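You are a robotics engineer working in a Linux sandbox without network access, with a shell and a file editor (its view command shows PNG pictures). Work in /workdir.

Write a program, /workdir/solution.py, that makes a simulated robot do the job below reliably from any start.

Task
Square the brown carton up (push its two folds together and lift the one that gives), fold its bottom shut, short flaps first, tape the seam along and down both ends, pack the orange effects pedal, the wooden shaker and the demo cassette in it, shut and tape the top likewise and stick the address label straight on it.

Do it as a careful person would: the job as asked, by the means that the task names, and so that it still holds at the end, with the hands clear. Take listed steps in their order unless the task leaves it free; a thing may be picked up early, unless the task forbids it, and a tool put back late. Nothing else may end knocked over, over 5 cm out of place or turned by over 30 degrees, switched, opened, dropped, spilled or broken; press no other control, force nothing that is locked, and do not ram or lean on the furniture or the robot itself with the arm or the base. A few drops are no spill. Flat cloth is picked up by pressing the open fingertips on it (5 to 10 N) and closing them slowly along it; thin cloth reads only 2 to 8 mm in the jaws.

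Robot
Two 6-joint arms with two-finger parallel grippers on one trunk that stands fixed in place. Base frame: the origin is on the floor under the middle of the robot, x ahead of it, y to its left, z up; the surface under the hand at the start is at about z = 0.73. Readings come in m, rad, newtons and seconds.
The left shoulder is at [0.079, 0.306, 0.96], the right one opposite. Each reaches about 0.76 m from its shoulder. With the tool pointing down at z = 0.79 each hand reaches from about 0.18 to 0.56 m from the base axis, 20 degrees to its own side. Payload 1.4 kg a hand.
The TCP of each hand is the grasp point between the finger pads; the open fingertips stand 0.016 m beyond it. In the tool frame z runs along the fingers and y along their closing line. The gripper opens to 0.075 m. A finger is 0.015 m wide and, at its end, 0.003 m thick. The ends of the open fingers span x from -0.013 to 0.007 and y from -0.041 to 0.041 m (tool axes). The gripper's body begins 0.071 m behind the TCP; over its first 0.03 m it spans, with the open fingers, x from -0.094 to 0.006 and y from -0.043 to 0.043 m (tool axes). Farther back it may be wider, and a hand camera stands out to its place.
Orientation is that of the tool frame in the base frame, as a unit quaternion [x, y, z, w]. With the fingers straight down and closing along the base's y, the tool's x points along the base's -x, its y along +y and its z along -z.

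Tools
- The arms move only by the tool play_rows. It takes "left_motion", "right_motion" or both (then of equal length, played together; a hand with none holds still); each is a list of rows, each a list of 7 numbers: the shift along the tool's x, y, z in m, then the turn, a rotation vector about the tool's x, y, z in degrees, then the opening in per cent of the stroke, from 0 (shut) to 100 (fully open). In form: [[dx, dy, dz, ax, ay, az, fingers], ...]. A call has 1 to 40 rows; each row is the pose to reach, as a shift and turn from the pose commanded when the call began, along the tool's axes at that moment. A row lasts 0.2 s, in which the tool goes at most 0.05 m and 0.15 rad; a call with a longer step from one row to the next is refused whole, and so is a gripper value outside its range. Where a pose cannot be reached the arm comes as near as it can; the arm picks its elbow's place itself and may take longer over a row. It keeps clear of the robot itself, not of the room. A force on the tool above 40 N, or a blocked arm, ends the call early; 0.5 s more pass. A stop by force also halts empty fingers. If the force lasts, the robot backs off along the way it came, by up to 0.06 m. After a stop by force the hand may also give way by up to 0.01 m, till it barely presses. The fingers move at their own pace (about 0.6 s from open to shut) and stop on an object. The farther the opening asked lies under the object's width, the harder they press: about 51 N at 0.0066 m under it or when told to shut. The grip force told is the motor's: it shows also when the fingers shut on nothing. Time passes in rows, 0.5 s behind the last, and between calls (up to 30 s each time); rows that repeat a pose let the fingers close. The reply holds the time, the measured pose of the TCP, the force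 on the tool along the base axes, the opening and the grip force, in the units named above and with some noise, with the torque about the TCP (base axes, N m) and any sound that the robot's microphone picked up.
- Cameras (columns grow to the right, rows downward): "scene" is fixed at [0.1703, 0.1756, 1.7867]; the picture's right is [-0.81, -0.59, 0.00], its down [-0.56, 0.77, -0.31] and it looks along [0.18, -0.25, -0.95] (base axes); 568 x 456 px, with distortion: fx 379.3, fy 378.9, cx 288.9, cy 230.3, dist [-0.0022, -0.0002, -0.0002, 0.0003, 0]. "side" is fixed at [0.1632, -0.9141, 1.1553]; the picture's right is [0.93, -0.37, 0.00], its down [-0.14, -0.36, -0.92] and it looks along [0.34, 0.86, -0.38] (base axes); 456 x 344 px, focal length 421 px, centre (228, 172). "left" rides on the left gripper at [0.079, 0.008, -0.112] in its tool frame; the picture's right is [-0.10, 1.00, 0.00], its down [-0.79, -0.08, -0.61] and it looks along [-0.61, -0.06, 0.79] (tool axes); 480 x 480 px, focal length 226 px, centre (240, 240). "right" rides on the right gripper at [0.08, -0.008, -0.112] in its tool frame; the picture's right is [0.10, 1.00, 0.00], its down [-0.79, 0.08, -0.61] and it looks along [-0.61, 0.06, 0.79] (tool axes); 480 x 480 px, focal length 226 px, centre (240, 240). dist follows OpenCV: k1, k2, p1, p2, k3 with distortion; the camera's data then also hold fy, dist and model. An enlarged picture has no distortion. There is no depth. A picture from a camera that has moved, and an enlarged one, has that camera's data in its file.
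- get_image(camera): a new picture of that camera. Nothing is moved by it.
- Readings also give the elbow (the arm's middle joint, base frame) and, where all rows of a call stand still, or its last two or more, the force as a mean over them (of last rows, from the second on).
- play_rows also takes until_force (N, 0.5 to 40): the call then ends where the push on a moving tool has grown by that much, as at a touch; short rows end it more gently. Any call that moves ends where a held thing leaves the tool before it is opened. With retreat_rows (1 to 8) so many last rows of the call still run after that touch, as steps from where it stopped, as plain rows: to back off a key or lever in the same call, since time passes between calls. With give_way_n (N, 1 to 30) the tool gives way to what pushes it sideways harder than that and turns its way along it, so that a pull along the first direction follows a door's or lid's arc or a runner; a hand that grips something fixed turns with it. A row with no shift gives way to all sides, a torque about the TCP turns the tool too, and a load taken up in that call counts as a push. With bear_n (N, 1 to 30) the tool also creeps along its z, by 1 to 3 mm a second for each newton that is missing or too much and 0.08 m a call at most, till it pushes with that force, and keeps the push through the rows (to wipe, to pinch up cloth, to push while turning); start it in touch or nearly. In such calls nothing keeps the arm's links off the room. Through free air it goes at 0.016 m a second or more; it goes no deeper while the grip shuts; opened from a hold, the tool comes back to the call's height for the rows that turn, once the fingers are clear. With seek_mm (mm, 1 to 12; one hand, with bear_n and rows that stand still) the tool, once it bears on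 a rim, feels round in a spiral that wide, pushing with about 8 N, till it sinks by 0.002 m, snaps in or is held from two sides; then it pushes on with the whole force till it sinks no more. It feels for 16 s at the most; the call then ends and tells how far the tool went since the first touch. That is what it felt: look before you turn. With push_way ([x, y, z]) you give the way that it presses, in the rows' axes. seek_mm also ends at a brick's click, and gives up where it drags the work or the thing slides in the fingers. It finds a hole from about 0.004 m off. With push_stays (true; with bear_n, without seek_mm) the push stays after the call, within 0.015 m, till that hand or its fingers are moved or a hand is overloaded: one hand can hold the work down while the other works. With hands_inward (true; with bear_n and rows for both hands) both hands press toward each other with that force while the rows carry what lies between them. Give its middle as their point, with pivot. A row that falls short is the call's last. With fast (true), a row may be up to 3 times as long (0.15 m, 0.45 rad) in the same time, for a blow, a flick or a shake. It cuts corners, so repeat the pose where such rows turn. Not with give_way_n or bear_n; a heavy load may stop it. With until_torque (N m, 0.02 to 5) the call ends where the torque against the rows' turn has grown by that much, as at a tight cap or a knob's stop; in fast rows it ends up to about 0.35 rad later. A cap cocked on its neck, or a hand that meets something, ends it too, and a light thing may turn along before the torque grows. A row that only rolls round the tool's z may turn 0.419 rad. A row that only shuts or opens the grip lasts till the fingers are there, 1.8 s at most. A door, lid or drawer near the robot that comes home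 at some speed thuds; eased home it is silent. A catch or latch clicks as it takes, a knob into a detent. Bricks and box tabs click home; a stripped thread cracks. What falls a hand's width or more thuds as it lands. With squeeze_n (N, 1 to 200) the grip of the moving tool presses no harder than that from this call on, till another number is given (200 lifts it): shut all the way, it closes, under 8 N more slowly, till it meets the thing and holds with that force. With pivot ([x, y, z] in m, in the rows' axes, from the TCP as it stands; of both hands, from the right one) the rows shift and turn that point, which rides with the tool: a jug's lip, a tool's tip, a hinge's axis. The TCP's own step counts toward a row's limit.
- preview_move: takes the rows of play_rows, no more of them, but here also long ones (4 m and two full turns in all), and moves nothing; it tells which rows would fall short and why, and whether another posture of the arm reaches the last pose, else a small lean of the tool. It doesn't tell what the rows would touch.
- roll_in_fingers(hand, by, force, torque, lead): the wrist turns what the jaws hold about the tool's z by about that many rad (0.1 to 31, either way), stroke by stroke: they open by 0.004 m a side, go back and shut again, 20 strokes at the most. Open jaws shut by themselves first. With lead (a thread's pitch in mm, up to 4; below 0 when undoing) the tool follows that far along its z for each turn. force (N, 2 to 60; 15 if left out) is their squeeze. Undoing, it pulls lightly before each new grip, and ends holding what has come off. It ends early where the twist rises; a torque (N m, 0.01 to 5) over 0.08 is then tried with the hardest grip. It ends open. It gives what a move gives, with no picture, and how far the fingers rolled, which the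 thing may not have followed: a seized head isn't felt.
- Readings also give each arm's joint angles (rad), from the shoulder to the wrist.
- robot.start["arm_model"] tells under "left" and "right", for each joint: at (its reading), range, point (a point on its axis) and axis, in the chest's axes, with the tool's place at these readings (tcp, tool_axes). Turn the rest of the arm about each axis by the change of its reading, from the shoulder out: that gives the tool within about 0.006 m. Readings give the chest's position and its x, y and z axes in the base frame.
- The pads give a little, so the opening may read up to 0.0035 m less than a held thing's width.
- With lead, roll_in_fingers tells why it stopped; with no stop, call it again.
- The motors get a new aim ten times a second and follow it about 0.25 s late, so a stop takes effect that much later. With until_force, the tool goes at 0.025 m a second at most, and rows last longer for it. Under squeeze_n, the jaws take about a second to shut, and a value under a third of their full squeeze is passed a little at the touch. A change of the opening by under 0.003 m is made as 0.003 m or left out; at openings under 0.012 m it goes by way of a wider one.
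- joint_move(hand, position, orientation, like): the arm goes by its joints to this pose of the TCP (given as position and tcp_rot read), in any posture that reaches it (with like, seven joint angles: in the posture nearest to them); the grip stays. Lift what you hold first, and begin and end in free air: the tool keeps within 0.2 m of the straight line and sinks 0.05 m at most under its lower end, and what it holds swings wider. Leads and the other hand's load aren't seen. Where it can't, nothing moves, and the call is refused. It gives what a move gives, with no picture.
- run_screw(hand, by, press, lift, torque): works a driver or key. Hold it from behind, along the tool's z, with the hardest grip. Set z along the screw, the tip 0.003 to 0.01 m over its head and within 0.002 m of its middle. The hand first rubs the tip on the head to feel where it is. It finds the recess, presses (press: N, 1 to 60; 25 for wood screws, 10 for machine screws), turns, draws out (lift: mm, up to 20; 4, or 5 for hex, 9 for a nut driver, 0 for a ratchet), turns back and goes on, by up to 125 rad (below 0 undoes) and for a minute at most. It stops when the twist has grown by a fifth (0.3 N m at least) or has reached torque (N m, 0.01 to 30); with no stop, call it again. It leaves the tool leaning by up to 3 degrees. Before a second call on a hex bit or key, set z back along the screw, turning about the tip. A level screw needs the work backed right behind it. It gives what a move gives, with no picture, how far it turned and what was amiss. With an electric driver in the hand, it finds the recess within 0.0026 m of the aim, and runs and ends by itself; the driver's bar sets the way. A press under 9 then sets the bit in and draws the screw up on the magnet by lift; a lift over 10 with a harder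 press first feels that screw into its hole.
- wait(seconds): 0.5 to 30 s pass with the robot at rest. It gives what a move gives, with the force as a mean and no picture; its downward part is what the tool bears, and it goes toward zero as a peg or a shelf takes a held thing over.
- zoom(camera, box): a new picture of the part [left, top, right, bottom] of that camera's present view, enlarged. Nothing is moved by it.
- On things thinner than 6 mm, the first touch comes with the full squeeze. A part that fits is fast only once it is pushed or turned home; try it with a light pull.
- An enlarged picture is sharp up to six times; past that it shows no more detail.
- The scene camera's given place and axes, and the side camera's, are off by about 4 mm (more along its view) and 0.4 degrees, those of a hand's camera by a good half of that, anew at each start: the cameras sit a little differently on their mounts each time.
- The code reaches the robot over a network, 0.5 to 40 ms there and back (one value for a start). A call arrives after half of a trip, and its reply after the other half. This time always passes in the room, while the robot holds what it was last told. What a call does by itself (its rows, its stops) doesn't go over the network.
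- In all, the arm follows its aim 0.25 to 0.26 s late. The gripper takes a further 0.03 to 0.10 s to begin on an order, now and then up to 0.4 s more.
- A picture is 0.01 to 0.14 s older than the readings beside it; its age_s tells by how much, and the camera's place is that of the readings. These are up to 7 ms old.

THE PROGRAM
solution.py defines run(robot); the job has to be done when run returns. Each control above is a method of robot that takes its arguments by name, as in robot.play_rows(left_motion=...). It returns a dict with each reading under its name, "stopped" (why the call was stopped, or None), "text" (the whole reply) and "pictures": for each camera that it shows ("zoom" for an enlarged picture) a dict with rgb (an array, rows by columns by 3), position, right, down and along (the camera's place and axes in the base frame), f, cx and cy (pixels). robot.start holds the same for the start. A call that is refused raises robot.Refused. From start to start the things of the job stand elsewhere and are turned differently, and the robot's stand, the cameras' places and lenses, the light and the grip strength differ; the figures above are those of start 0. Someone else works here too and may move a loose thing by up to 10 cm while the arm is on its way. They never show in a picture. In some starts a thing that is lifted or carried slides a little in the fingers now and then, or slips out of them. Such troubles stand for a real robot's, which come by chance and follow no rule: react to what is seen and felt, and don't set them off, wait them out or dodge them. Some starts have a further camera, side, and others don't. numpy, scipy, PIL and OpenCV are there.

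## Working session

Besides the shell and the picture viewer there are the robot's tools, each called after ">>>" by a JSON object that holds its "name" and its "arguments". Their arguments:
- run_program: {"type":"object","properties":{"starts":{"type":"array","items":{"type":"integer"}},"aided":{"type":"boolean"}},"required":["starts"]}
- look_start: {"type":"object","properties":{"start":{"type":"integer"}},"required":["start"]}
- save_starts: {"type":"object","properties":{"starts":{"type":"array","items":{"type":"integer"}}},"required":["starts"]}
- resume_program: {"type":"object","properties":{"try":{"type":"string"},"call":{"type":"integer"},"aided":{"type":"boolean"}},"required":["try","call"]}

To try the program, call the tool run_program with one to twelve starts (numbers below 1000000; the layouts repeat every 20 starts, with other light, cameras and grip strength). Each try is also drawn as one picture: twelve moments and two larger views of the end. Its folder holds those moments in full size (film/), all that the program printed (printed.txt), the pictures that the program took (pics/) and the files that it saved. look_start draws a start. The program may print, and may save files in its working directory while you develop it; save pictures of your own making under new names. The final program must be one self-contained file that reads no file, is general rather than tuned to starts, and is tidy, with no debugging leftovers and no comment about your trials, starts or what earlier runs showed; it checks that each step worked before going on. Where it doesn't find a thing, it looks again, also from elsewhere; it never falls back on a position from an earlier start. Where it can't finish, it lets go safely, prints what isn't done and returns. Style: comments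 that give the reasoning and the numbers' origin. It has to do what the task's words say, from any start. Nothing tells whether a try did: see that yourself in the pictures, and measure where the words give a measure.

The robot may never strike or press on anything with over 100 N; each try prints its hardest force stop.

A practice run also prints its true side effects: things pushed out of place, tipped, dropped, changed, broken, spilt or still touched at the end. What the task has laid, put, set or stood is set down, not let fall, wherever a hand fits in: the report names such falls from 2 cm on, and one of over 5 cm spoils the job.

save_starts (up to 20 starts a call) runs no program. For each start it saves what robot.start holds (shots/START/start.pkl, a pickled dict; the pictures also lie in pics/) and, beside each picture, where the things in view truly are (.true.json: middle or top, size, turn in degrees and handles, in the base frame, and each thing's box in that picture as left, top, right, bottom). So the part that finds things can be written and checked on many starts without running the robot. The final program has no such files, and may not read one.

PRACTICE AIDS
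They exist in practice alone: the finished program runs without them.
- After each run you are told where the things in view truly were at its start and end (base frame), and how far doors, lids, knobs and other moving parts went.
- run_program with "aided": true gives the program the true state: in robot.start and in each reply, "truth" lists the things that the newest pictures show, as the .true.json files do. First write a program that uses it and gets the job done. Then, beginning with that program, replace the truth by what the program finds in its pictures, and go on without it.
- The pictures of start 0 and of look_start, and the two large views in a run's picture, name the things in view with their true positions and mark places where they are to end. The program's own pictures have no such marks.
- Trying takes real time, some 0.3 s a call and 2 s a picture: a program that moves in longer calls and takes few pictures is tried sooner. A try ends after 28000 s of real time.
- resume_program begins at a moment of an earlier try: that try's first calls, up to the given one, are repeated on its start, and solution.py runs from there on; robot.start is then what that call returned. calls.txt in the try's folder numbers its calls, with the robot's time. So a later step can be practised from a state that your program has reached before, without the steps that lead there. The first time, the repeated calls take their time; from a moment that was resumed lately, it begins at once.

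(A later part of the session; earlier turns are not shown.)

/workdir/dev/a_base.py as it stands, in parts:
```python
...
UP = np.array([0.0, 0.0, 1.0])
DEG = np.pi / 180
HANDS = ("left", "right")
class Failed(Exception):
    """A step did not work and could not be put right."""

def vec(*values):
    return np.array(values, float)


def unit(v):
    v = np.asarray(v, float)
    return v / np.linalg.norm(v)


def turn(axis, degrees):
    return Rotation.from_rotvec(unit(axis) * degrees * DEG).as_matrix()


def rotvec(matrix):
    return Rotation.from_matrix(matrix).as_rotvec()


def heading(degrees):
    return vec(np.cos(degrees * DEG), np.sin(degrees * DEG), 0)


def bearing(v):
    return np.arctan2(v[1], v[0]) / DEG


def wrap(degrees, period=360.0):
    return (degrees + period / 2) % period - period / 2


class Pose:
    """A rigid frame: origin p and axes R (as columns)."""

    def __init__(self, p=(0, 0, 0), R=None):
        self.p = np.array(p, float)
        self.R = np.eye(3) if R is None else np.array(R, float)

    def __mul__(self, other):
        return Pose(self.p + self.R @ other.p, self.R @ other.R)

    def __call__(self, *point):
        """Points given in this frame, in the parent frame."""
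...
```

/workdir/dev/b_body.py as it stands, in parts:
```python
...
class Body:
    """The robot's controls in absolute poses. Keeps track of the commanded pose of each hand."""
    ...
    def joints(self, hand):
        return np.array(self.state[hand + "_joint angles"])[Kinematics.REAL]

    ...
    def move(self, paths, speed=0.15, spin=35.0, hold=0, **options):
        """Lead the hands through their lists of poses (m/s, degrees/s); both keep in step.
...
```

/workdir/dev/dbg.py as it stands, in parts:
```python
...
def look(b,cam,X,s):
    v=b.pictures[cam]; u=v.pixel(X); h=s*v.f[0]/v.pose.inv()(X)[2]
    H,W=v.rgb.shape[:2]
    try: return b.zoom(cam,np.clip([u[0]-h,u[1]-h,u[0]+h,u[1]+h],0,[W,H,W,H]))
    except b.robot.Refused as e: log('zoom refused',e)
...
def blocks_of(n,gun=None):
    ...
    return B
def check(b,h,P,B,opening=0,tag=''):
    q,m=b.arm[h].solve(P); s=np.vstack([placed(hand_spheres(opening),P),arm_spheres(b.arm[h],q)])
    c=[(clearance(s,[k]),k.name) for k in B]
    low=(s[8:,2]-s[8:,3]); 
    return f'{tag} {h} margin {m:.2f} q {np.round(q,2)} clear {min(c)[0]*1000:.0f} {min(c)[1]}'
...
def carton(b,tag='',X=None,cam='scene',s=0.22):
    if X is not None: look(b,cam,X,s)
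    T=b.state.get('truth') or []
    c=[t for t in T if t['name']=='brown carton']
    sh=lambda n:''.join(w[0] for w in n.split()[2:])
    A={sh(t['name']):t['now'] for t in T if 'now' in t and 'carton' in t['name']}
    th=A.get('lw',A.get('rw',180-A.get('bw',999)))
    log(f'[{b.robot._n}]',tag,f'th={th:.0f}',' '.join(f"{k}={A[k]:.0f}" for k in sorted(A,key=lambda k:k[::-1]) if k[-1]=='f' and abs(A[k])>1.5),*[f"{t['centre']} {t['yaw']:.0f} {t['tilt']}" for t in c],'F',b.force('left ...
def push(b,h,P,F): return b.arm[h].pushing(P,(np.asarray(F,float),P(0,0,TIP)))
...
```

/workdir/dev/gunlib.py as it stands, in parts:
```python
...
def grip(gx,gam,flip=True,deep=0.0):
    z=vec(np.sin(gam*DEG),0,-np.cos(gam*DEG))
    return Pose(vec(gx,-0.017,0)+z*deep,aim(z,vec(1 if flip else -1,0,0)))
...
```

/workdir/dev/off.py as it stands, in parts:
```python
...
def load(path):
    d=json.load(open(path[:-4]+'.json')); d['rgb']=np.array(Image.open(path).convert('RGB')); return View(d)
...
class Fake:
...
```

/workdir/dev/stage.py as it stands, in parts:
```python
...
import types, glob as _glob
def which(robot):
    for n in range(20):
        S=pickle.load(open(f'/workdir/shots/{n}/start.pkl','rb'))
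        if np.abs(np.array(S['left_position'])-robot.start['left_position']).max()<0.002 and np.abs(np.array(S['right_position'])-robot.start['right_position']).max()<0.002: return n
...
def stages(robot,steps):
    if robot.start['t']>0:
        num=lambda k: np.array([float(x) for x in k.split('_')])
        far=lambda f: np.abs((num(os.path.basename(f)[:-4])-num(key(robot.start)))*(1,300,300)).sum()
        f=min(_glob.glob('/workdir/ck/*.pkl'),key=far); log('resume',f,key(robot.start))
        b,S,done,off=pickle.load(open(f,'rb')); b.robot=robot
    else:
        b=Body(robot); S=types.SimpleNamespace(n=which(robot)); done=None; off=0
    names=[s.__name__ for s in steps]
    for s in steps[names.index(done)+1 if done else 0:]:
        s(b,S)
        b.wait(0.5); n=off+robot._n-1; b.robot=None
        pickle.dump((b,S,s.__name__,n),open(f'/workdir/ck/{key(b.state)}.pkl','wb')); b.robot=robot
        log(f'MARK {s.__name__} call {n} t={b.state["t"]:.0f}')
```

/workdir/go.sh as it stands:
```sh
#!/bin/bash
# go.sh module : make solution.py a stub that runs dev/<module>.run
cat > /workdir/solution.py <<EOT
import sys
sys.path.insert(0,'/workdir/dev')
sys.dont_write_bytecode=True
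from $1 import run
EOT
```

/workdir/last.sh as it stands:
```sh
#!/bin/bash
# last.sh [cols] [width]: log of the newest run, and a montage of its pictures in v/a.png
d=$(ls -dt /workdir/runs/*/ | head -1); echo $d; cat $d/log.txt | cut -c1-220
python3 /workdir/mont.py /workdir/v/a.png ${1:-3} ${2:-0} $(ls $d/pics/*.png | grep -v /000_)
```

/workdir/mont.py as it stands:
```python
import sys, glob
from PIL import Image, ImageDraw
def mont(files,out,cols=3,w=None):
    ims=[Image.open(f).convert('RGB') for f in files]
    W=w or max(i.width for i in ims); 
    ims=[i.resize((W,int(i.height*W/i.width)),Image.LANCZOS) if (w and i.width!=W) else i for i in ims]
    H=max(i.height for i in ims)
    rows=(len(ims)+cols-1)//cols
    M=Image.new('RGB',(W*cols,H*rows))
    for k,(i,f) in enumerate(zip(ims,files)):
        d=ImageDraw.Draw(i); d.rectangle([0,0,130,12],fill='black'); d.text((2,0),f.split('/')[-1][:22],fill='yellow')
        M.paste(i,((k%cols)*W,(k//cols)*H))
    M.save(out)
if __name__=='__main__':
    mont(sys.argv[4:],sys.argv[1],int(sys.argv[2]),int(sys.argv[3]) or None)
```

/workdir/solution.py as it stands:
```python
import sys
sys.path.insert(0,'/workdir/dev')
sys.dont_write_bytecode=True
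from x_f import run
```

>>> {"name": "resume_program", "arguments": {"try": "037_start9", "call": 73, "aided": true}}

```text
start 9: the program crashed; ended at 80 s after 2 calls; force stops 0; side effects: none; picture: runs/038_start9/film.png
truly, at the start (base frame, m): brown carton middle [0.375, -0.185, 0.732], turned -90.0 degrees; orange effects pedal middle [0.564, -0.095, 0.749], turned -102.0 degrees; brown carton inside top [0.33, -0.185, 0.808], turned -90.0 degrees; wooden shaker middle [0.364, 0.108, 0.748], turned -13.0 degrees; demo cassette middle [0.565, -0.26, 0.765], turned -88.0 degrees; address label middle [0.5, 0.055, 0.805], turned -90.0 degrees; woofer middle [0.315, 0.365, 0.759], turned -90.0 degrees; brass thumb nut middle [0.295, 0.463, 0.737], turned -90.0 degrees; brass thumb nut middle [0.35, 0.463, 0.737], turned -90.0 degrees; woofer ring middle [0.315, 0.245, 0.735], turned -90.0 degrees; plywood frame middle [0.49, 0.385, 0.742], turned 0.0 degrees; brown carton left bottom flap middle [0.29, -0.155, 0.738], turned to 0.0 degrees (shut 90.0, open 0.0); brown carton front bottom flap middle [0.286, -0.185, 0.732], turned to 0.0 degrees (shut 90.0, open 0.0); brown carton left wall middle [0.375, -0.155, 0.738], turned to 2.0 degrees (shut 90.0, open 0.0); brown carton back bottom flap middle [0.286, -0.335, 0.741], turned to 0.0 degrees (shut 90.0, open 0.0); brown carton back wall middle [0.375, -0.335, 0.741], turned to 178.0 degrees (shut 90.0, open 0.0)
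truly, at the end (base frame, m): brown carton middle [0.286, -0.164, 0.856], turned -90.0 degrees; orange effects pedal middle [0.565, -0.095, 0.749], turned -102.0 degrees; brown carton inside top [0.362, -0.164, 0.901], turned -90.0 degrees; wooden shaker middle [0.364, 0.108, 0.748], turned -13.0 degrees; demo cassette middle [0.565, -0.26, 0.765], turned -88.0 degrees; address label middle [0.5, 0.055, 0.805], turned -90.0 degrees; brown carton back bottom flap middle [0.435, -0.199, 0.945], turned to 0.8 degrees (shut 90.0, open 0.0); brown carton right bottom flap middle [0.36, -0.287, 0.941], turned to 1.4 degrees (shut 90.0, open 0.0); brown carton back wall middle [0.435, -0.199, 0.856], turned to 103.5 degrees (shut 90.0, open 0.0); brown carton left bottom flap middle [0.361, -0.075, 0.941], turned to 0.0 degrees (shut 90.0, open 0.0); brown carton front bottom flap middle [0.286, -0.164, 0.945], turned to 0.3 degrees (shut 90.0, open 0.0); brown carton right wall middle [0.36, -0.288, 0.856], turned to 76.5 degrees (shut 90.0, open 0.0); brown carton left wall middle [0.361, -0.075, 0.856], turned to 76.5 degrees (shut 90.0, open 0.0); brown carton back top flap middle [0.435, -0.199, 0.768], turned to 0.0 degrees (shut 90.0, open 0.0); brown carton right top flap middle [0.36, -0.288, 0.772], turned to 0.1 degrees (shut 90.0, open 0.0); brown carton left top flap middle [0.361, -0.075, 0.772], turned to 0.4 degrees (shut 90.0, open 0.0)
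truly, parts that move: brown carton left bottom flap turns from 90 (shut) to 0 (open) degrees: 0 at the start, 0 to 0 on the way, 0 at the end; brown carton front bottom flap turns from 90 (shut) to 0 (open) degrees: 0 at the start, 0 to 0.3 on the way, 0.3 at the end; brown carton left wall turns from 90 (shut) to 0 (open) degrees: 2 at the start, 2 to 83.9 on the way, 76.5 at the end; brown carton back bottom flap turns from 90 (shut) to 0 (open) degrees: 0 at the start, -11.6 to 3.5 on the way, 0.8 at the end; brown carton back wall turns from 90 (shut) to 0 (open) degrees: 178 at the start, 96.1 to 178 on the way, 103.5 at the end; brown carton right bottom flap turns from 90 (shut) to 0 (open) degrees: 1.5 at the start, 1.4 to 1.5 on the way, 1.4 at the end; brown carton right wall turns from 90 (shut) to 0 (open) degrees: 83.9 at the start, 76.4 to 83.9 on the way, 76.5 at the end; brown carton right top flap turns from 90 (shut) to 0 (open) degrees: -0 at the start, -0 to 0.1 on the way, 0.1 at the end
Traceback (most recent call last):
  File "/workdir/dev/x_f.py", line 60, in run
    def run(robot): stages(robot,[square,over,stand3,short])
                    ~~~~~~^^^^^^^^^^^^^^^^^^^^^^^^^^^^^^^^^^
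  File "/workdir/dev/stage.py", line 18, in stages
    s(b,S)
    ~^^^^^
  File "/workdir/dev/x_f.py", line 46, in short
    b.jump('right',at('right',0,0,0.04).moved(0.06*UP))
    ~~~~~~^^^^^^^^^^^^^^^^^^^^^^^^^^^^^^^^^^^^^^^^^^^^^
  File "/workdir/dev/b_body.py", line 81, in jump
    self.call("joint_move", hand=hand, position=pose.p.tolist(),
    ~~~~~~~~~^^^^^^^^^^^^^^^^^^^^^^^^^^^^^^^^^^^^^^^^^^^^^^^^^^^
  File "/workdir/dev/dbg.py", line 55, in _spy
    r=_call(self,name,**a)
  File "/workdir/dev/b_body.py", line 53, in call
    reply = getattr(self.robot, name)(**arguments)
Refused: it found no way there; nothing moved
```

```bash
cd /workdir; ./last.sh 4 400
```

```text
/workdir/runs/038_start9/
resume /workdir/ck/79.60_1.4479_1.2395.pkl 79.60_1.4479_1.2393
[ 0.3606 -0.1819  0.73  ] -90.0 76.5
left [(np.float64(1.0660513746663776), 0, 0, array([0.429, 0.031, 0.011])), (np.float64(0.6857107435195444), -30, 12, array([0.242, 0.017, 0.014]))]
right [(np.float64(0.5344045347515707), -75, 25, array([0.214, 0.013, 0.048])), (np.float64(0.33701314321918896), -90, 25, array([0.217, 0.008, 0.054]))]
```

```bash
cd /workdir; mkdir -p old; cp -r dev old/dev3; python3 - <<'EOF'
import re
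s=open('dev/a_base.py').read()
head=s[:s.index('def vec(')]
new=head+'''def vec(*values):
    return np.array(values, float)


def dot(a, b):
    return np.sum(a * b, axis=-1)


def unit(v):
    v = np.asarray(v, float)
    return v / np.linalg.norm(v, axis=-1, keepdims=True)


def turn(axis, degrees):
    """Rotation matrices about an axis; `degrees` may be an array."""
    return Rotation.from_rotvec(unit(axis) * np.asarray(degrees, float)[..., None] * DEG).as_matrix()


def rotvec(matrix):
    return Rotation.from_matrix(matrix).as_rotvec()


def sin(degrees):
    return np.sin(np.asarray(degrees) * DEG)


def cos(degrees):
    return np.cos(np.asarray(degrees) * DEG)


def heading(degrees):
    return np.stack([cos(degrees), sin(degrees), 0 * cos(degrees)], -1)


def bearing(v):
    return np.arctan2(v[..., 1], v[..., 0]) / DEG


def wrap(degrees, period=360.0):
    return (degrees + period / 2) % period - period / 2


class Pose:
    """A rigid frame, or a stack of them: origin p and axes R (as columns)."""

    def __init__(self, p=(0, 0, 0), R=None):
        self.p = np.array(p, float)
        self.R = np.eye(3) if R is None else np.array(R, float)

    @staticmethod
    def stack(poses):
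        return Pose([pose.p for pose in poses], [pose.R for pose in poses])

    def __getitem__(self, index):
        return Pose(self.p[index], self.R[index])

    def __mul__(self, other):
        return Pose(self.p + (self.R @ other.p[..., None])[..., 0], self.R @ other.R)

    def __call__(self, *point):
        """Points given in this frame, in the parent frame."""
        points = np.asarray(point[0] if len(point) == 1 else point, float)
        origin = self.p[..., None, :] if self.p.ndim > 1 and points.ndim > 1 else self.p
        return points @ self.R.swapaxes(-1, -2) + origin

    def inv(self):
        back = self.R.swapaxes(-1, -2)
        return Pose(-(back @ self.p[..., None])[..., 0], back)

    def moved(self, shift):
        return Pose(self.p + shift, self.R)

    def turned(self, axis, degrees, about=None):
        about = self.p if about is None else about
        R = turn(axis, degrees)
        return Pose(about + R @ (self.p - about), R @ self.R)

    def toward(self, other, share):
        part = Rotation.from_rotvec(share * rotvec(other.R @ self.R.T)).as_matrix()
        return Pose(self.p + share * (other.p - self.p), part @ self.R)

    def gap(self, other):
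        """Distance (m) and angle (rad) to another pose."""
        return np.linalg.norm(other.p - self.p), np.linalg.norm(rotvec(other.R @ self.R.T))


def aim(along, camera_side):
    """Tool axes with the fingers along `along` and the camera (tool x) toward `camera_side`."""
    z = unit(along)
    x = unit(camera_side - z * dot(camera_side, z)[..., None])
    return np.stack([x, np.cross(z, x), z + 0 * x], -1)


class Kinematics:
    """One arm's geometry, read from robot.start["arm_model"], for its six real joints.

    The arm is a yaw joint, three pitch joints in one plane, a wrist yaw and a roll,
    so a pose can be solved in closed form. All methods but `pushing` take stacks too.
    """

    REAL = [0, 1, 3, 4, 5, 6]
    STIFFNESS = vec(80, 80, 80, 10, 10, 10)  # N m/rad: reported joint torque over joint lag

    def __init__(self, model, chest):
        self.zero = np.array(model["at"])[self.REAL]
        self.low, self.high = np.array(model["range"])[self.REAL].T
        self.points = chest(np.array(model["point"])[self.REAL])
        self.axes = unit(np.array(model["axis"])[self.REAL] @ chest.R.T)
        self.tool = chest * Pose(model["tcp"], Rotation.from_matrix(np.array(model["tool_axes"]).T).as_matrix())
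        base, shoulder, elbow, pitch, yaw, roll = self.points
        self.base = vec(base[0], base[1], shoulder[2])
        self.mirror = np.sign(self.axes[0, 2])
        self.offset = np.linalg.norm(shoulder - self.base)
        self.upper, self.fore = np.linalg.norm(elbow - shoulder), np.linalg.norm(pitch - elbow)
        outward = np.cross(self.axes[1], UP)
        self.crank = np.arctan2((pitch - elbow) @ outward, (pitch - elbow)[2]) - self.zero[1] - self.zero[2]
        wrist = roll + self.axes[5] * ((yaw - roll) @ self.axes[5])
        self.link = np.linalg.norm(wrist - pitch)
        self.wrist = self.tool.inv()(wrist)

    def chain(self, q):
        """The tool's pose, and a point on and the direction of each joint's axis."""
        angles = (np.asarray(q) - self.zero) / DEG
        frame = Pose(np.zeros(angles.shape[:-1] + (3,)), np.zeros(angles.shape[:-1] + (1, 1)) + np.eye(3))
        points, axes = [], []
        for i, (point, axis) in enumerate(zip(self.points, self.axes)):
            points.append(frame(point))
            axes.append(frame.R @ axis)
            R = frame.R @ turn(axis, angles[..., i])
            frame = Pose(points[-1] - R @ point, R)
        return frame * self.tool, np.stack(points, -2), np.stack(axes, -2)

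    def solve(self, goal):
        """Joint angles for a pose, and how far the nearest joint is from its stop (rad; below 0: out of reach)."""
        w = goal(self.wrist) - self.base
        radius = np.hypot(w[..., 0], w[..., 1])
        out, side = heading(bearing(w)), heading(bearing(w) + 90)
        x, z = goal.R[..., 0], goal.R[..., 2]
        pitch = np.arctan2(dot(z, out), z[..., 2]) % (2 * np.pi)
        r, h = radius - self.offset - self.link * np.sin(pitch), w[..., 2] - self.link * np.cos(pitch)
        reach = np.hypot(r, h)
        cosine = (reach ** 2 - self.upper ** 2 - self.fore ** 2) / (2 * self.upper * self.fore)
        bend = np.arccos(np.clip(cosine, -1, 1))
        shoulder = np.arctan2(r, h) - np.arctan2(self.fore * np.sin(bend), self.upper + self.fore * np.cos(bend))
        elbow = bend - self.crank
        normal = out * np.cos(pitch)[..., None] - UP * np.sin(pitch)[..., None]
        q = np.stack([self.mirror * bearing(w) * DEG, shoulder, elbow, pitch - shoulder - elbow,
                      np.arccos(np.clip(self.mirror * dot(z, side), -1, 1)),
                      self.mirror * np.arctan2(dot(np.cross(normal, x), z), dot(normal, x))], -1)
        # A stretched elbow counts as a stop too: 0.3 rad of bend is 6 mm short of full reach.
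        stretch = np.where(cosine < 1, bend - 0.3, -0.3 - 5 * (reach - self.upper - self.fore))
        return q, np.minimum(np.minimum(q - self.low, self.high - q).min(-1), stretch)

    def pushing(self, pose, *loads):
        """The command that leaves the soft joints at `pose` while they exert each (force, point) of `loads`."""
        q = self.solve(pose)[0]
        reached, points, axes = self.chain(q)
        torque = sum(np.cross(axes, at - points) @ force for force, at in loads)
        return self.chain(q + torque / self.STIFFNESS)[0] * reached.inv() * pose
'''
open('dev/a_base.py','w').write(new)
EOF
cat > dev/c_space.py <<'EOF'
from b_body import *

TIP = 0.016  # the fingertips stand this far beyond the TCP


def tipped(point, R):
    """The TCP pose that puts the fingertips' end at `point`."""
    return Pose(point - TIP * R[..., 2], R)


def by_tip(point, along, camera_side):
    return tipped(point, aim(along, camera_side))


def hand_balls(opening):
    """The gripper as balls (x, y, z, radius) in the tool frame, for an opening in m. The fingertips come first."""
    balls = []
    # A finger is a wedge: flat on the camera's side, widening toward -x, thickening outward.
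    for back, width, thick in ((0.003, 0.010, 0.003), (0.012, 0.020, 0.005), (0.024, 0.031, 0.007),
                               (0.038, 0.043, 0.013), (0.052, 0.056, 0.020), (0.066, 0.078, 0.026),
                               (0.082, 0.102, 0.030)):
        r = thick / 2
        balls += [(x, side * (opening / 2 + r), TIP - back, r) for side in (-1, 1)
                  for x in np.linspace(0.007 - r, 0.007 - width + r, 2 if back < 0.02 else 4)]
    balls += [(x, y, -0.088, 0.014) for x in (-0.007, -0.032, -0.057, -0.082) for y in (-0.03, 0.03)]
    balls += [(x, 0, -0.088, 0.014) for x in (-0.007, -0.044, -0.082)]
    balls += [(-0.08, 0, -0.11, 0.016)] + [(-0.044, 0, z, 0.031) for z in (-0.115, -0.14, -0.166)]
    balls += [(x, 0, -0.127, 0.010) for x in (0.0, 0.02, 0.04, 0.06)] + [(0.085, 0, -0.126, 0.022)]
    return np.array(balls)


def sized(points, radii):
    return np.concatenate([points, np.broadcast_to(np.asarray(radii, float)[..., None], points.shape[:-1] + (1,))], -1)


def placed(balls, pose):
    return sized(pose(balls[:, :3]), balls[:, 3])


def arm_balls(arm, q, carried):
    """Balls in the base frame: first those `carried` in the tool frame, then the arm's links."""
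    pose, points, _ = arm.chain(q)
    shoulder, elbow, pitch, yaw = (points[..., i, :] for i in (1, 2, 3, 4))
    wrist = pose(arm.wrist)
    motor = unit(yaw - wrist)  # the wrist yaw motor sits beside the hand, on its axis
    links = [(elbow + (pitch - elbow) * s, 0.045 - 0.008 * s) for s in np.linspace(0, 1, 7)]
    links += [(shoulder + (elbow - shoulder) * s, 0.04) for s in (0.5, 0.75)]
    links += [(wrist + motor * 0.055, 0.036), ((wrist + pitch) / 2 + motor * 0.045, 0.034)]
    links = sized(np.stack([p for p, _ in links], -2), [r for _, r in links])
    return np.concatenate([placed(carried, pose), links], -2)


class Block:
    """A box that stands for a thing the arms must keep off."""

    def __init__(self, name, frame, size):
        self.name, self.frame, self.half = name, frame, np.array(size, float) / 2

    def distance(self, points):
        d = np.abs((points - self.frame.p) @ self.frame.R) - self.half
        outside = np.maximum(d, 0)
        return np.sqrt(dot(outside, outside)) + np.minimum(d.max(-1), 0)

    def balls(self, radius):
        """The box's shell as balls of this radius, in the parent frame."""
        inner = np.maximum(self.half - 0.8 * radius, 0)
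        axes = [np.linspace(-h, h, int(np.ceil(h / radius * 1.2)) + 1) for h in inner]
        grid = np.stack(np.meshgrid(*axes), -1).reshape(-1, 3)
        return sized(self.frame(grid[(np.abs(grid) >= inner - 1e-9).any(-1)]), radius)


class Cloud:
    """Balls as an obstacle: the other arm and what it holds."""

    def __init__(self, name, balls):
        self.name, self.balls = name, balls

    def distance(self, points):
        centres = self.balls[:, :3]
        squares = dot(points, points)[..., None] - 2 * points @ centres.T + dot(centres, centres)
        return (np.sqrt(np.maximum(squares, 0)) - self.balls[:, 3]).min(-1)


def clearance(balls, obstacles):
    """The least gap between the balls (the last two axes) and the obstacles, up to 0.1 m."""
    least = np.full(balls.shape[:-2], 0.1)
    flat = balls.reshape(-1, 4)
    low, high = flat[:, :3].min(0), flat[:, :3].max(0)
    for thing in obstacles:
        if thing.distance((low + high) / 2) < np.linalg.norm(high - low) / 2 + 0.1:
            least = np.minimum(least, (thing.distance(balls[..., :3]) - balls[..., 3]).min(-1))
    return least


def orientations(most=75, step=12.5, rolls=24):
    """A grid of tool axes that lean up to `most` degrees from straight down."""
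    leans = [turn(heading(azimuth), lean) for lean in np.arange(0, most + 1, step)
             for azimuth in np.linspace(0, 360, max(1, round(360 * sin(lean) / step)), endpoint=False)]
    upright = aim(-UP, heading(np.arange(rolls) * 360 / rolls))
    return (np.array(leans)[:, None] @ upright).reshape(-1, 3, 3)


def smoothest(options, weight=0.25):
    """One of the (poses, scores) for each station, such that the worst score is high and the turns are small."""
    cost, back = None, []
    for k, (poses, scores) in enumerate(options):
        own = np.exp(-4 * scores)
        if k:
            before = options[k - 1][0].R.reshape(-1, 9)
            angle = np.arccos(np.clip((poses.R.reshape(-1, 9) @ before.T - 1) / 2, -1, 1))
            total = cost + weight * angle ** 2 * (1 + (angle / 0.6) ** 4)
            back.append(total.argmin(1))
            own = own + total.min(1)
        cost = own
    chosen = [int(cost.argmin())]
    for table in reversed(back):
        chosen.insert(0, int(table[chosen[0]]))
    return [o[0][i] for o, i in zip(options, chosen)], min(o[1][i] for o, i in zip(options, chosen))


def find_way(start, goal, free, low, high, rng):
    """A list of joint angles from start to goal with `free` straight moves between them (two growing trees)."""
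    if free(start, goal):
        return [start, goal]
    trees = [([start], [None]), ([goal], [None])]
    for k in range(600):
        (nodes, parents), (others, _) = trees[k % 2], trees[1 - k % 2]
        middle = start + (goal - start) * rng.random()
        target = np.clip(middle + rng.normal(size=6) * vec(0.6, 0.6, 0.6, 0.6, 0.5, 0.6) * (0.5 + k / 200), low, high)
        near = int(np.linalg.norm(np.array(nodes) - target, axis=1).argmin())
        step = target - nodes[near]
        new = nodes[near] + step * min(1, 0.6 / np.linalg.norm(step))
        if not free(nodes[near], new):
            continue
        nodes.append(new)
        parents.append(near)
        meet = int(np.linalg.norm(np.array(others) - new, axis=1).argmin())
        if free(new, others[meet]):
            halves = []
            for (points, links), i in zip(trees, (len(nodes) - 1, meet)[::1 - 2 * (k % 2)]):
                halves.append([])
                while i is not None:
                    halves[-1].append(points[i])
                    i = links[i]
            way = halves[0][::-1] + halves[1]
            short = [way[0]]
            while len(way) > 1:
                way = way[next(i for i in range(len(way) - 1, 0, -1) if i == 1 or free(way[0], way[i])):]
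                short.append(way[0])
            return short
    return None


class Mover(Body):
    """A body that knows what stands around it and plans its moves."""

    def __init__(self, robot):
        super().__init__(robot)
        self.load = {h: np.zeros((0, 4)) for h in HANDS}  # what each hand holds, as balls in the tool frame
        self.rng = np.random.default_rng(0)
        x, z = self.arm["left"].base[[0, 2]]
        # The plate that carries the arms, the mast between them and the arms' pedestals.
        self.trunk = [Block("plate", Pose((x - 0.045, 0, z - 0.07)), (0.23, 0.76, 0.03)),
                      Block("mast", Pose((x - 0.09, 0, z + 0.4)), (0.12, 0.12, 0.9))]
        self.trunk += [Block("pedestal", Pose(self.arm[h].base - 0.02 * UP), (0.08, 0.08, 0.12)) for h in HANDS]

    def carried(self, hand, opening=None):
        opening = self.grip[hand] * 0.00075 if opening is None else opening
        return np.vstack([hand_balls(opening), self.load[hand]])

    def other(self, hand, pose=None):
        """The other arm as an obstacle, where it is or at `pose`."""
        h = HANDS[hand == "left"]
        q = self.joints(h) if pose is None else self.arm[h].solve(pose)[0]
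        return Cloud(h + " arm", arm_balls(self.arm[h], q, self.carried(h))[20:])

    def rate(self, hand, poses, obstacles, opening=None, touched=(), bare=8):
        """Joint margin (rad) and clearance (m) of poses. The first `bare` balls may meet what is `touched`."""
        q, margin = self.arm[hand].solve(poses)
        balls = arm_balls(self.arm[hand], q, self.carried(hand, opening))
        gap = clearance(balls, list(obstacles) + self.trunk)
        return margin, np.minimum(gap, clearance(balls[..., bare:, :], touched))

    def travel(self, hand, goal, obstacles, speed=0.24):
        """Take a hand to a pose through free air, 3 cm clear of everything where its ends allow that."""
        arm, carried = self.arm[hand], self.carried(hand, max(self.width(hand), self.grip[hand] * 0.00075))
        obstacles = list(obstacles) + self.trunk + [self.other(hand)]
        (start, _), (end, margin) = arm.solve(self.cmd[hand]), arm.solve(goal)
        if margin < -0.02:
            raise Failed(f"the {hand} arm does not reach its goal")
        ends = np.array([start, end])
        tight = clearance(arm_balls(arm, ends, carried), obstacles)

        def between(a, b, step):
            return np.linspace(a, b, int(np.abs(b - a).max() / step) + 2)

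        for wanted in (0.03, 0.015):
            def free(a, b):
                q = between(a, b, 0.05)
                away = np.abs(q[:, None] - ends).max(-1)
                need = np.minimum((tight - 0.003 + 0.06 * away).min(-1), wanted)
                return (clearance(arm_balls(arm, q, carried), obstacles) >= need).all()

            way = find_way(start, end, free, arm.low + 0.05, arm.high - 0.05, self.rng)
            if way:
                break
        else:
            raise Failed(f"no free way for the {hand} arm")
        fine = arm.chain(np.vstack([between(a, b, 0.01)[1:] for a, b in zip(way, way[1:])]))[0]
        poses = [self.cmd[hand]]
        for k in range(1, len(fine.p)):
            far, angle = poses[-1].gap(fine[k])
            if far > 0.2 * speed or angle > 0.14:
                poses.append(fine[k - 1])
        if self.move({hand: poses[1:] + [goal]}, speed=0.25, spin=42):
            raise Failed(f"the {hand} arm met something on its way")
EOF
python3 - <<'EOF'
s=open('/workdir/dev/dbg.py').read()
s=s.replace("def check(b,h,P,B,opening=0,tag=''):\n    q,m=b.arm[h].solve(P); s=np.vstack([placed(hand_spheres(opening),P),arm_spheres(b.arm[h],q)])","def check(b,h,P,B,opening=0,tag=''):\n    q,m=b.arm[h].solve(P); s=arm_balls(b.arm[h],q,b.carried(h,opening))")
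s=s.replace("s=np.vstack([placed(hand_spheres(opening),P),arm_spheres(b.arm[h],q)])","s=arm_balls(b.arm[h],q,hand_balls(opening))")
open('/workdir/dev/dbg.py','w').write(s)
s=open('/workdir/dev/stage.py').read()
s=s.replace("b,S,done,off=pickle.load(open(f,'rb')); b.robot=robot","o,S,done,off=pickle.load(open(f,'rb'))\n        b=MAKE[0](types.SimpleNamespace(start=pickle.load(open(f'/workdir/shots/{S.n}/start.pkl','rb')))); b.__dict__.update(o.__dict__); b.robot=robot")
s=s.replace("b=Body(robot)","b=MAKE[0](robot)").replace("def which(","MAKE=[Mover]\ndef which(")
open('/workdir/dev/stage.py','w').write(s)
EOF
cat > dev/t1.py <<'EOF'
from off import *
b=Mover(Fake(9)); h='right'; a=b.arm[h]
R=orientations(); print(R.shape)
t=time.time(); P=tipped(vec(0.36,-0.29,0.96),R); q,m=a.solve(P); print(time.time()-t,(m>0.1).sum())
P2=a.chain(q)[0]; ok=m>0; print(np.abs(P2.p-P.p)[ok].max(),np.abs(P2.R-P.R)[ok].max())
t=time.time(); m,c=b.rate(h,P[m>0.1],blocks_of(9)+[b.other(h)],0); print(time.time()-t,c.max())
t=time.time(); 
for i in range(100): a.pushing(P[0],(UP,P[0].p))
print(time.time()-t)
print(a.low,a.high,a.base, a.points)
EOF
cd dev; python3 t1.py
```

```text
(2712, 3, 3)
0.0014150142669677734 815
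6.7154982101858e-05 0.00020220659504394112
0.0666043758392334 0.05202266791029606
0.03479623794555664
[-2.5831 -1.5359  0.0349 -1.5359  0.0349 -2.0595] [3.0194 2.0595 3.0543 1.5359 3.1067 2.0595] [ 0.0601 -0.3     0.9601] [[ 0.0601 -0.3     0.9192]
 [ 0.0796 -0.2957  0.9601]
 [ 0.1199 -0.2868  1.2209]
 [ 0.3627 -0.2331  1.2633]
 [ 0.4013 -0.2246  1.1894]
 [ 0.3627 -0.2329  1.154 ]]
```

```bash
cd /workdir; python3 - <<'EOF'
s=open('dev/c_space.py').read()
a=s.index('def clearance('); e=s.index('def orientations(')
s=s[:a]+'''def gaps(balls, obstacles):
    """Each ball's gap to the nearest obstacle, up to 0.1 m."""
    least = np.full(balls.shape[:-1], 0.1)
    flat = balls.reshape(-1, 4)
    low, high = flat[:, :3].min(0), flat[:, :3].max(0)
    for thing in obstacles:
        if thing.distance((low + high) / 2) < np.linalg.norm(high - low) / 2 + 0.1:
            least = np.minimum(least, thing.distance(balls[..., :3]) - balls[..., 3])
    return least


def clearance(balls, obstacles):
    return gaps(balls, obstacles).min(-1)


'''+s[e:]
a=s.index('    def rate('); e=s.index('    def travel(')
s=s[:a]+'''    def ease(self, hand, poses, far, near=(), opening=None):
        """How well poses suit the arm: 1 with 0.35 rad to every joint's stop and 3 cm of room, 0 at the limit.

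        What the fingers work on is `near`: to that, the gap need only grow with the distance from their tips.
        """
        q, margin = self.arm[hand].solve(poses)
        balls = arm_balls(self.arm[hand], q, self.carried(hand, opening))
        room = clearance(balls, list(far) + self.trunk) / 0.03
        back = np.linalg.norm(balls[..., 8:, :3] - poses(0, 0, TIP)[..., None, :], axis=-1)
        close = (gaps(balls[..., 8:, :], near) / np.minimum(0.3 * back, 0.025)).min(-1)
        return np.minimum(np.minimum(room, close), margin / 0.35)

    def options(self, hand, poses, far, near=(), opening=None, liking=0.0):
        """The reachable ones of these poses and their scores, for `smoothest`."""
        reach = self.arm[hand].solve(poses)[1]
        keep = reach >= min(0.05, np.sort(reach)[-min(8, len(reach))])
        return poses[keep], np.minimum(self.ease(hand, poses[keep], far, near, opening), 1.2) + (liking + 0 * reach)[keep]

'''+s[e:]
s=s.replace('def orientations(most=75, step=12.5, rolls=24)','def orientations(most=70, step=10, rolls=24)')
open('dev/c_space.py','w').write(s)
EOF
cat > dev/x_f.py <<'EOF'
from x_e import *
import x_e
HALF=vec(0.1067,0.0767)
GRID=orientations()
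def hinge(K,side,rim): 
    s=K.R@side; return K(side[0]*HALF[0],side[1]*HALF[1],rim),s
def flapdir(s,phi): return UP*np.cos(phi*DEG)-s*np.sin(phi*DEG), s*np.cos(phi*DEG)+UP*np.sin(phi*DEG)
def panel(K,side,rim,phi):
    h,s=hinge(K,side,rim); d,n=flapdir(s,phi)
    return Block('flap',Pose(h+d*0.0375,np.column_stack([d,np.cross(n,d),n])),(0.075,0.142 if side[0] else 0.206,0.0033))
def walls(K,rim):
    return [Block('wall',Pose(K(s*HALF[0],0,rim/2),K.R),(0.0033,0.153,rim)) for s in (1,-1)]+[Block('wall',Pose(K(0,s*HALF[1],rim/2),K.R),(0.213,0.0033,rim)) for s in (1,-1)]
X,Y=vec(1,0,0),vec(0,1,0)
def standing(b):
    T=b.state['truth']; c=[t for t in T if t['name']=='brown carton'][0]
    A={t['name'].split()[2]:t['now'] for t in T if 'now' in t and 'wall' in t['name']}
    th=A.get('left',A.get('right',180-A.get('back',999)))
    uu=heading(c['yaw']); n=np.cross(UP,uu); p=np.array(c['centre']); p[2]=0.73
    return p+0.0767*(n*np.sin(th*DEG)+uu*np.cos(th*DEG)),c['yaw'],th
def onflap(K,side,rim,phi,r,along=0,off=0.004):
    h,s=hinge(K,side,rim); d,n=flapdir(s,phi)
    return h+r*d+off*n+along*np.cross(UP,s),n
def describe(b,h,Ps):
    for P in Ps:
        q,m=b.arm[h].solve(P); log('   ',h,'z',np.round(P.R[:,2],2),'cam',np.round(P.R[:,0],2),'q',np.round(q,2),'m %.2f'%m)
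def track(keys,Rs):
    from scipy.spatial.transform import Slerp
    s=Slerp(keys,Rotation.from_matrix([P.R for P in Rs])); return lambda x: s(np.clip(x,keys[0],keys[-1])).as_matrix()
def plan_short(b,K,rim,phis,r,verbose=False):
    out={}
    for h,side in (('left',-X),('right',X)):
        mid=Block('mid',Pose(K(-side*0.19+UP*0.5),K.R),(0.4,1.0,1.0))
        opts=[b.options(h,tipped(onflap(K,side,rim,phi,r)[0],GRID),B+[mid],walls(K,rim)+[panel(K,y,rim,0) for y in (Y,-Y)]+[panel(K,side,rim,phi)],0) for phi in phis]
        Ps,sc=smoothest(opts); log(h,'score %.2f'%sc)
        if verbose: describe(b,h,Ps)
        out[h]=(side,track(phis,Ps))
    return out
def tube(K,rim): return [Block('tube',Pose(K(0,0,(rim+0.075)/2),K.R),(0.24,0.155,rim+0.075))]
def short(b,S,dry=False):
    if dry: p,yaw,th=vec(0.36,-0.181,0.73),-90,76
    else: look(b,'scene',vec(0.36,-0.18,0.9),0.2); p,yaw,th=standing(b); log(p,yaw,th)
    K=Pose(p,turn(UP,yaw)); rim=0.177; r=0.052
    pl=plan_short(b,K,rim,(0,30,60,90,120,150),r,dry)
    if dry: return
    def at(h,phi,F=0,off=0.004):
        side,Rof=pl[h]; p,n=onflap(K,side,rim,phi,r,off=off); return push(b,h,tipped(p,Rof(phi)),-F*n)
    b.move({h:[0] for h in HANDS})
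    for h in ('right','left'): b.travel(h,at(h,0,0,0.045),B+tube(K,rim))
    b.move({h:[at(h,0,0,0.012)] for h in HANDS},hold=2)
    Mx=K(0,0,0.2)
    for phi,F in ((0,1),(15,3),(30,4),(60,5),(90,5)):
        b.move({h:at(h,phi,F) for h in HANDS},speed=0.06,hold=2); carton(b,f'phi {phi}',Mx,'scene',0.16)
    def back(a):
        b.move({h:[at(h,x,0) for x in np.linspace(a,a-75,4)] for h in HANDS},speed=0.06,hold=2); carton(b,f'back',Mx,'side',0.16)
    back(90)
    for top in (120,150):
        for phi in np.arange(top-45,top+1,15): b.move({h:at(h,phi,5) for h in HANDS},speed=0.06,hold=1)
        carton(b,f'phi {phi}',Mx,'scene',0.16)
        back(top)
    b.move({h:at(h,20,0,0.05) for h in HANDS}); carton(b,f'free',Mx,'scene',0.16)
def run(robot): stages(robot,[square,over,stand3,short])
if __name__=='__main__':
    from off import Fake
    b=Mover(Fake(9)); log=print; short(b,None,True)
EOF
cd dev; time python3 x_f.py
```

```text
left score 0.30
    left z [ 0.17 -0.92 -0.34] cam [-0.61  0.17 -0.78] q [ 0.61  0.28  2.05 -0.28  0.85  0.28] m 0.82
    left z [ 0.09 -0.86 -0.5 ] cam [-0.45  0.41 -0.79] q [ 0.7   0.38  1.75  0.12  0.92 -0.03] m 0.89
    left z [ 0.09 -0.86 -0.5 ] cam [-0.21  0.47 -0.85] q [ 0.76  0.43  1.74  0.05  0.97 -0.25] m 0.94
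    left z [ 0.09 -0.86 -0.5 ] cam [ 0.05  0.51 -0.86] q [ 0.8   0.48  1.79 -0.06  1.   -0.48] m 0.97
    left z [ 0.17 -0.75 -0.64] cam [ 0.08  0.66 -0.75] q [ 0.87  0.51  1.73  0.09  1.21 -0.55] m 1.17
    left z [ 0.17 -0.47 -0.87] cam [ 0.04  0.88 -0.47] q [ 0.92  0.65  1.41  0.57  1.42 -0.61] m 0.87
right score 0.30
    right z [ 0.34  0.8  -0.5 ] cam [-0.71 -0.13 -0.69] q [-0.42  0.19  1.88  1.09  0.52 -0.95] m 0.44
    right z [ 0.34  0.8  -0.5 ] cam [-0.52 -0.28 -0.8 ] q [-0.31  0.07  2.02  0.89  0.53 -1.01] m 0.50
    right z [ 0.17  0.85 -0.5 ] cam [-0.4  -0.4  -0.82] q [-0.24  0.21  1.92  1.06  0.52 -1.32] m 0.47
    right z [ 0.17  0.85 -0.5 ] cam [-0.16 -0.48 -0.86] q [-0.19  0.18  2.07  0.88  0.52 -1.49] m 0.49
    right z [ 0.17  0.75 -0.64] cam [ 0.08 -0.66 -0.75] q [-0.12  0.11  2.18  0.73  0.7  -1.63] m 0.43
    right z [ 0.17  0.47 -0.87] cam [ 0.04 -0.88 -0.47] q [ 0.02  0.06  2.2   0.68  1.09 -1.5 ] m 0.56
real	0m2.708s
user	0m2.845s
sys	0m0.387s
```

>>> {"name": "resume_program", "arguments": {"try": "037_start9", "call": 73, "aided": true}}

```text
start 9: the program ran to its end; ended at 121 s after 34 calls; force stops 0; side effects: none; picture: runs/039_start9/film.png
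truly, at the start (base frame, m): brown carton middle [0.375, -0.185, 0.732], turned -90.0 degrees; orange effects pedal middle [0.564, -0.095, 0.749], turned -102.0 degrees; brown carton inside top [0.33, -0.185, 0.808], turned -90.0 degrees; wooden shaker middle [0.364, 0.108, 0.748], turned -13.0 degrees; demo cassette middle [0.565, -0.26, 0.765], turned -88.0 degrees; address label middle [0.5, 0.055, 0.805], turned -90.0 degrees; woofer middle [0.315, 0.365, 0.759], turned -90.0 degrees; brass thumb nut middle [0.295, 0.463, 0.737], turned -90.0 degrees; brass thumb nut middle [0.35, 0.463, 0.737], turned -90.0 degrees; woofer ring middle [0.315, 0.245, 0.735], turned -90.0 degrees; plywood frame middle [0.49, 0.385, 0.742], turned 0.0 degrees; brown carton left bottom flap middle [0.29, -0.155, 0.738], turned to 0.0 degrees (shut 90.0, open 0.0); brown carton front bottom flap middle [0.286, -0.185, 0.732], turned to 0.0 degrees (shut 90.0, open 0.0); brown carton left wall middle [0.375, -0.155, 0.738], turned to 2.0 degrees (shut 90.0, open 0.0); brown carton back bottom flap middle [0.286, -0.335, 0.741], turned to 0.0 degrees (shut 90.0, open 0.0); brown carton back wall middle [0.375, -0.335, 0.741], turned to 178.0 degrees (shut 90.0, open 0.0)
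truly, at the end (base frame, m): brown carton middle [0.31, -0.254, 0.856], turned 2.0 degrees; orange effects pedal middle [0.565, -0.095, 0.749], turned -102.0 degrees; brown carton inside top [0.307, -0.177, 0.901], turned 2.0 degrees; wooden shaker middle [0.364, 0.108, 0.748], turned -13.0 degrees; demo cassette middle [0.565, -0.26, 0.765], turned -88.0 degrees; address label middle [0.5, 0.055, 0.805], turned -90.0 degrees; brown carton back bottom flap middle [0.391, -0.125, 0.945], turned to 1.4 degrees (shut 90.0, open 0.0); brown carton front bottom flap middle [0.31, -0.25, 0.945], turned to 5.2 degrees (shut 90.0, open 0.0); brown carton back wall middle [0.391, -0.124, 0.856], turned to 125.1 degrees (shut 90.0, open 0.0); brown carton right bottom flap middle [0.457, -0.186, 0.941], turned to -0.8 degrees (shut 90.0, open 0.0); brown carton left bottom flap middle [0.243, -0.191, 0.941], turned to -1.5 degrees (shut 90.0, open 0.0); brown carton right wall middle [0.457, -0.186, 0.856], turned to 54.9 degrees (shut 90.0, open 0.0); brown carton left wall middle [0.244, -0.192, 0.856], turned to 54.9 degrees (shut 90.0, open 0.0); brown carton back top flap middle [0.391, -0.124, 0.768], turned to 0.0 degrees (shut 90.0, open 0.0); brown carton front top flap middle [0.31, -0.254, 0.768], turned to -0.3 degrees (shut 90.0, open 0.0); brown carton right top flap middle [0.457, -0.186, 0.772], turned to -0.6 degrees (shut 90.0, open 0.0)
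truly, parts that move: brown carton left bottom flap turns from 90 (shut) to 0 (open) degrees: 0 at the start, -4.3 to 4 on the way, -1.5 at the end; brown carton front bottom flap turns from 90 (shut) to 0 (open) degrees: 0 at the start, -0.7 to 11.3 on the way, 5.2 at the end; brown carton left wall turns from 90 (shut) to 0 (open) degrees: 2 at the start, 2 to 76.5 on the way, 54.9 at the end; brown carton back bottom flap turns from 90 (shut) to 0 (open) degrees: 0 at the start, -1.2 to 4.2 on the way, 1.4 at the end; brown carton back wall turns from 90 (shut) to 0 (open) degrees: 178 at the start, 103.5 to 178 on the way, 125.1 at the end; brown carton right bottom flap turns from 90 (shut) to 0 (open) degrees: 1.4 at the start, -4.6 to 4.9 on the way, -0.8 at the end; brown carton right wall turns from 90 (shut) to 0 (open) degrees: 76.5 at the start, 25.4 to 76.5 on the way, 54.9 at the end; brown carton back top flap turns from 90 (shut) to 0 (open) degrees: 0 at the start, -0.4 to 8.1 on the way, 0 at the end
```

```bash
cd /workdir; ./last.sh 4 400
```

```text
/workdir/runs/039_start9/
resume /workdir/ck/79.60_1.4479_1.2395.pkl 79.60_1.4479_1.2393
[ 0.3606 -0.1819  0.73  ] -90.0 76.5
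left score 0.30
right score 0.30
[8] phi 0 th=76  [0.286, -0.164, 0.856] -90 90 F [ 0.2  1.4 -0.4] [-0.1 -0.5  0.1]
[10] phi 15 th=64 lbf=4 rbf=5 [0.29, -0.173, 0.856] -72 90 F [-0.6  1.9  0.8] [ 1.2 -1.7  0.1]
[12] phi 30 th=50 lbf=4 rbf=5 [0.299, -0.171, 0.856] -60 90 F [-0.1  1.2  0.2] [ 0.8 -1.5  0.2]
[14] phi 60 th=40 lbf=2 [0.293, -0.17, 0.856] -49 90 F [-0.3  1.5 -0.5] [-1.4  0.2  0.7]
[16] phi 90 th=40 lbf=3 [0.29, -0.171, 0.856] -46 90 F [0.9 1.3 1.3] [ 0.9 -1.   2.1]
[18] back th=62 rbf=-5 [0.27, -0.224, 0.898] -47 112 F [ 1.5 -1.3 -0.8] [-0.9 -0.9 -0.6]
[23] phi 120 th=46 fbf=2 [0.263, -0.216, 0.856] -19 90 F [-0.1  0.7 -0.3] [-0.3 -0.6  0.3]
[25] back th=55  [0.304, -0.252, 0.856] 3 90 F [0.4 0.8 0.2] [-0.2  0.2 -0.4]
[30] phi 150 th=43 bbf=3 fbf=8 lbf=-4 [0.298, -0.235, 0.856] 7 90 F [0.  1.6 0.6] [-0.1 -0.4  0.5]
[32] back th=47 fbf=5 [0.296, -0.242, 0.857] 3 90 F [0.1 0.1 0.6] [-0.5  0.  -0.6]
[34] free th=55 fbf=5 [0.31, -0.254, 0.856] 2 90 F [ 0.7 -1.4 -0.4] [-1.6  0.5 -1.2]
MARK short call 107 t=121
```

```bash
cd /workdir
cat > dev/x_h.py <<'EOF'
from x_f import *
def pc(w): return float(np.clip(w/0.00075,0,100))
class Fold:
    def __init__(s,K,side,rim,flip,fwd,along):
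        s.h,s.s=hinge(K,side,rim); s.t=np.cross(UP,s.s); s.h=s.h+along*s.t
        s.R=turn(s.s,fwd)@aim(-UP,flip*s.t); s.K,s.side,s.rim=K,side,rim
    def axes(s,lam): return turn(s.t,-lam)@s.R
    def point(s,phi,r,off=0):
        d,n=flapdir(s.s,phi); return s.h+r*d+off*n
    def outer(s,phi,r,lam,w):
        return tipped(s.point(phi,r,0.0017)-flapdir(s.s,lam)[1]*w/2,s.axes(lam))
    def astride(s,d,z,out=0.002):
        """inner pad d inside the wall's mid-plane, outer pad out outside"""
        return tipped(s.h-s.s*(d-out)/2+z*UP,s.axes(0)),d+out
def keys(f):
    r=0.056
    return [(f.outer(0,0.1,0,0.03),0.03,0),(f.outer(0,r,0,0.003),0.003,0),(f.outer(35,r,35,0.003),0.003,35),(f.outer(60,r,15,0.03),0.03,60),(f.outer(95,r,0,0.03),0.03,95),(*f.astride(0.05,0.06,0.012),45),(*f.astride(0.05,0,0.012),90),(*f.astride(0.02,-0.035),150)]
def choose_fold(b,K,side,rim,hands,others):
    c=[]
    for h in hands:
        for flip in (1,-1):
            for fwd in range(-30,31,10):
                for along in (-0.04,-0.025,-0.01,0.01,0.025,0.04):
                    f=Fold(K,side,rim,flip,fwd,along)
                    e=[b.ease(h,P,B,others,w) for P,w,phi in keys(f)]
                    c.append((min(e)-abs(along)*2,h,flip,fwd,along,np.round(e,2)))
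    c.sort(key=lambda x:-x[0]); log(c[0]); return c[0][1],Fold(K,side,rim,*c[0][2:5])
def fold_short(b,S,side,hands,tops,dry=False,opp=0):
    if dry: p,yaw,th=vec(0.36,-0.181,0.73),-90,90
    else: look(b,'scene',vec(0.36,-0.18,0.9),0.2); p,yaw,th=standing(b); log(p,yaw,th)
    K=Pose(p,turn(UP,yaw)); rim=0.177; r=0.056
    Kf=Pose(K(side*0.1067)-turn(UP,th-90)@K.R@side*0.1067,turn(UP,yaw+th-90))
    h,f=choose_fold(b,Kf,side,rim,hands,[panel(Kf,y,rim,0) for y in (Y,-Y)]+[panel(Kf,-side,rim,opp)])
    if dry: return
    Mx=K(0,0,0.2)
    b.move({h:[pc(0.03)]}); b.travel(h,f.outer(0,0.11,0,0.003),B+tube(K,rim))
    b.move({h:[f.outer(0,r,0,0.003)]},speed=0.08,hold=2); b.move({h:[0]},hold=4); carton(b,f'pinch {b.width(h)}',Mx,'side',0.16)
    for phi in (0,15,35):
        b.move({h:push(b,h,f.outer(phi,r,phi,0.003),-7*UP)},speed=0.05,spin=20,hold=1); carton(b,f'phi {phi}',Mx,'side',0.16)
    for phi,lam,w in ((40,35,0.012),(50,28,0.02),(62,15,0.028),(78,5,0.03),(95,0,0.03)):
        b.grip[h]=pc(w); b.move({h:push(b,h,f.outer(phi,r,lam,w),-7*UP)},speed=0.05,spin=20,hold=1); carton(b,f'phi {phi}',Mx,'side',0.16)
    b.move({h:[f.outer(70,r,0,0.03),f.outer(45,r,0,0.03),f.outer(20,r,0,0.03).moved(0.03*UP)]},speed=0.06,hold=1); carton(b,f'free',Mx,'side',0.16)
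    S.f,S.h,S.K=f,h,K
def squash(b,S,tops):
    f,h,K=S.f,S.h,S.K; Mx=K(0,0,0.2)
    def at(d,z,F=0,out=0.002):
        P,w=f.astride(d,z,out); b.grip[h]=pc(w); b.move({h:push(b,h,P,-F*UP)},speed=0.06,hold=2)
    at(0.048,0.075,0,0.014)
    for top in tops:
        at(0.048,0.03,4,0.014); at(0.048,0,6,0.014); at(0.048,-0.015,6,0.006); carton(b,f'astride',Mx,'side',0.16)
        at(0.035/np.tan((top-90)*DEG),-0.035,3); carton(b,f'top {top} w={b.width(h)}',Mx,'side',0.16)
        at(0.048,-0.03,2,0.006); at(0.048,0.0,0,0.014);at(0.048,0.06,0,0.014); carton(b,f'free',Mx,'side',0.16)
def short1(b,S): fold_short(b,S,X,['right'],())
def squash1(b,S): squash(b,S,(130,145,160))
def run(robot): stages(robot,[square,over,stand3,short1,squash1])
if __name__=='__main__':
    from off import Fake
    b=Mover(Fake(9)); log=print
    for h in HANDS:
        for sd in (X,-X): fold_short(b,None,sd,[h],(),True)
EOF
cd dev; time python3 x_h.py; cd ..; ./go.sh x_h
```

```text
(np.float64(-2.356960501070887), 'left', 1, 30, -0.04, array([-2.28, -2.21, -0.57, -0.61, -0.99, -1.98, -1.71, -1.72]))
(np.float64(-1.4519715579190433), 'left', -1, -30, -0.01, array([-0.01, -0.15, -1.43, -0.9 , -0.55,  0.  , -0.56, -0.63]))
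(np.float64(0.5431829074666422), 'right', -1, 10, -0.025, array([0.59, 1.1 , 0.61, 1.15, 0.96, 1.05, 1.02, 0.65]))
(np.float64(0.3046208342105222), 'right', 1, -10, 0.04, array([0.38, 0.87, 1.03, 0.81, 0.56, 0.87, 0.58, 0.4 ]))
real	0m2.714s
user	0m2.731s
sys	0m0.072s
```

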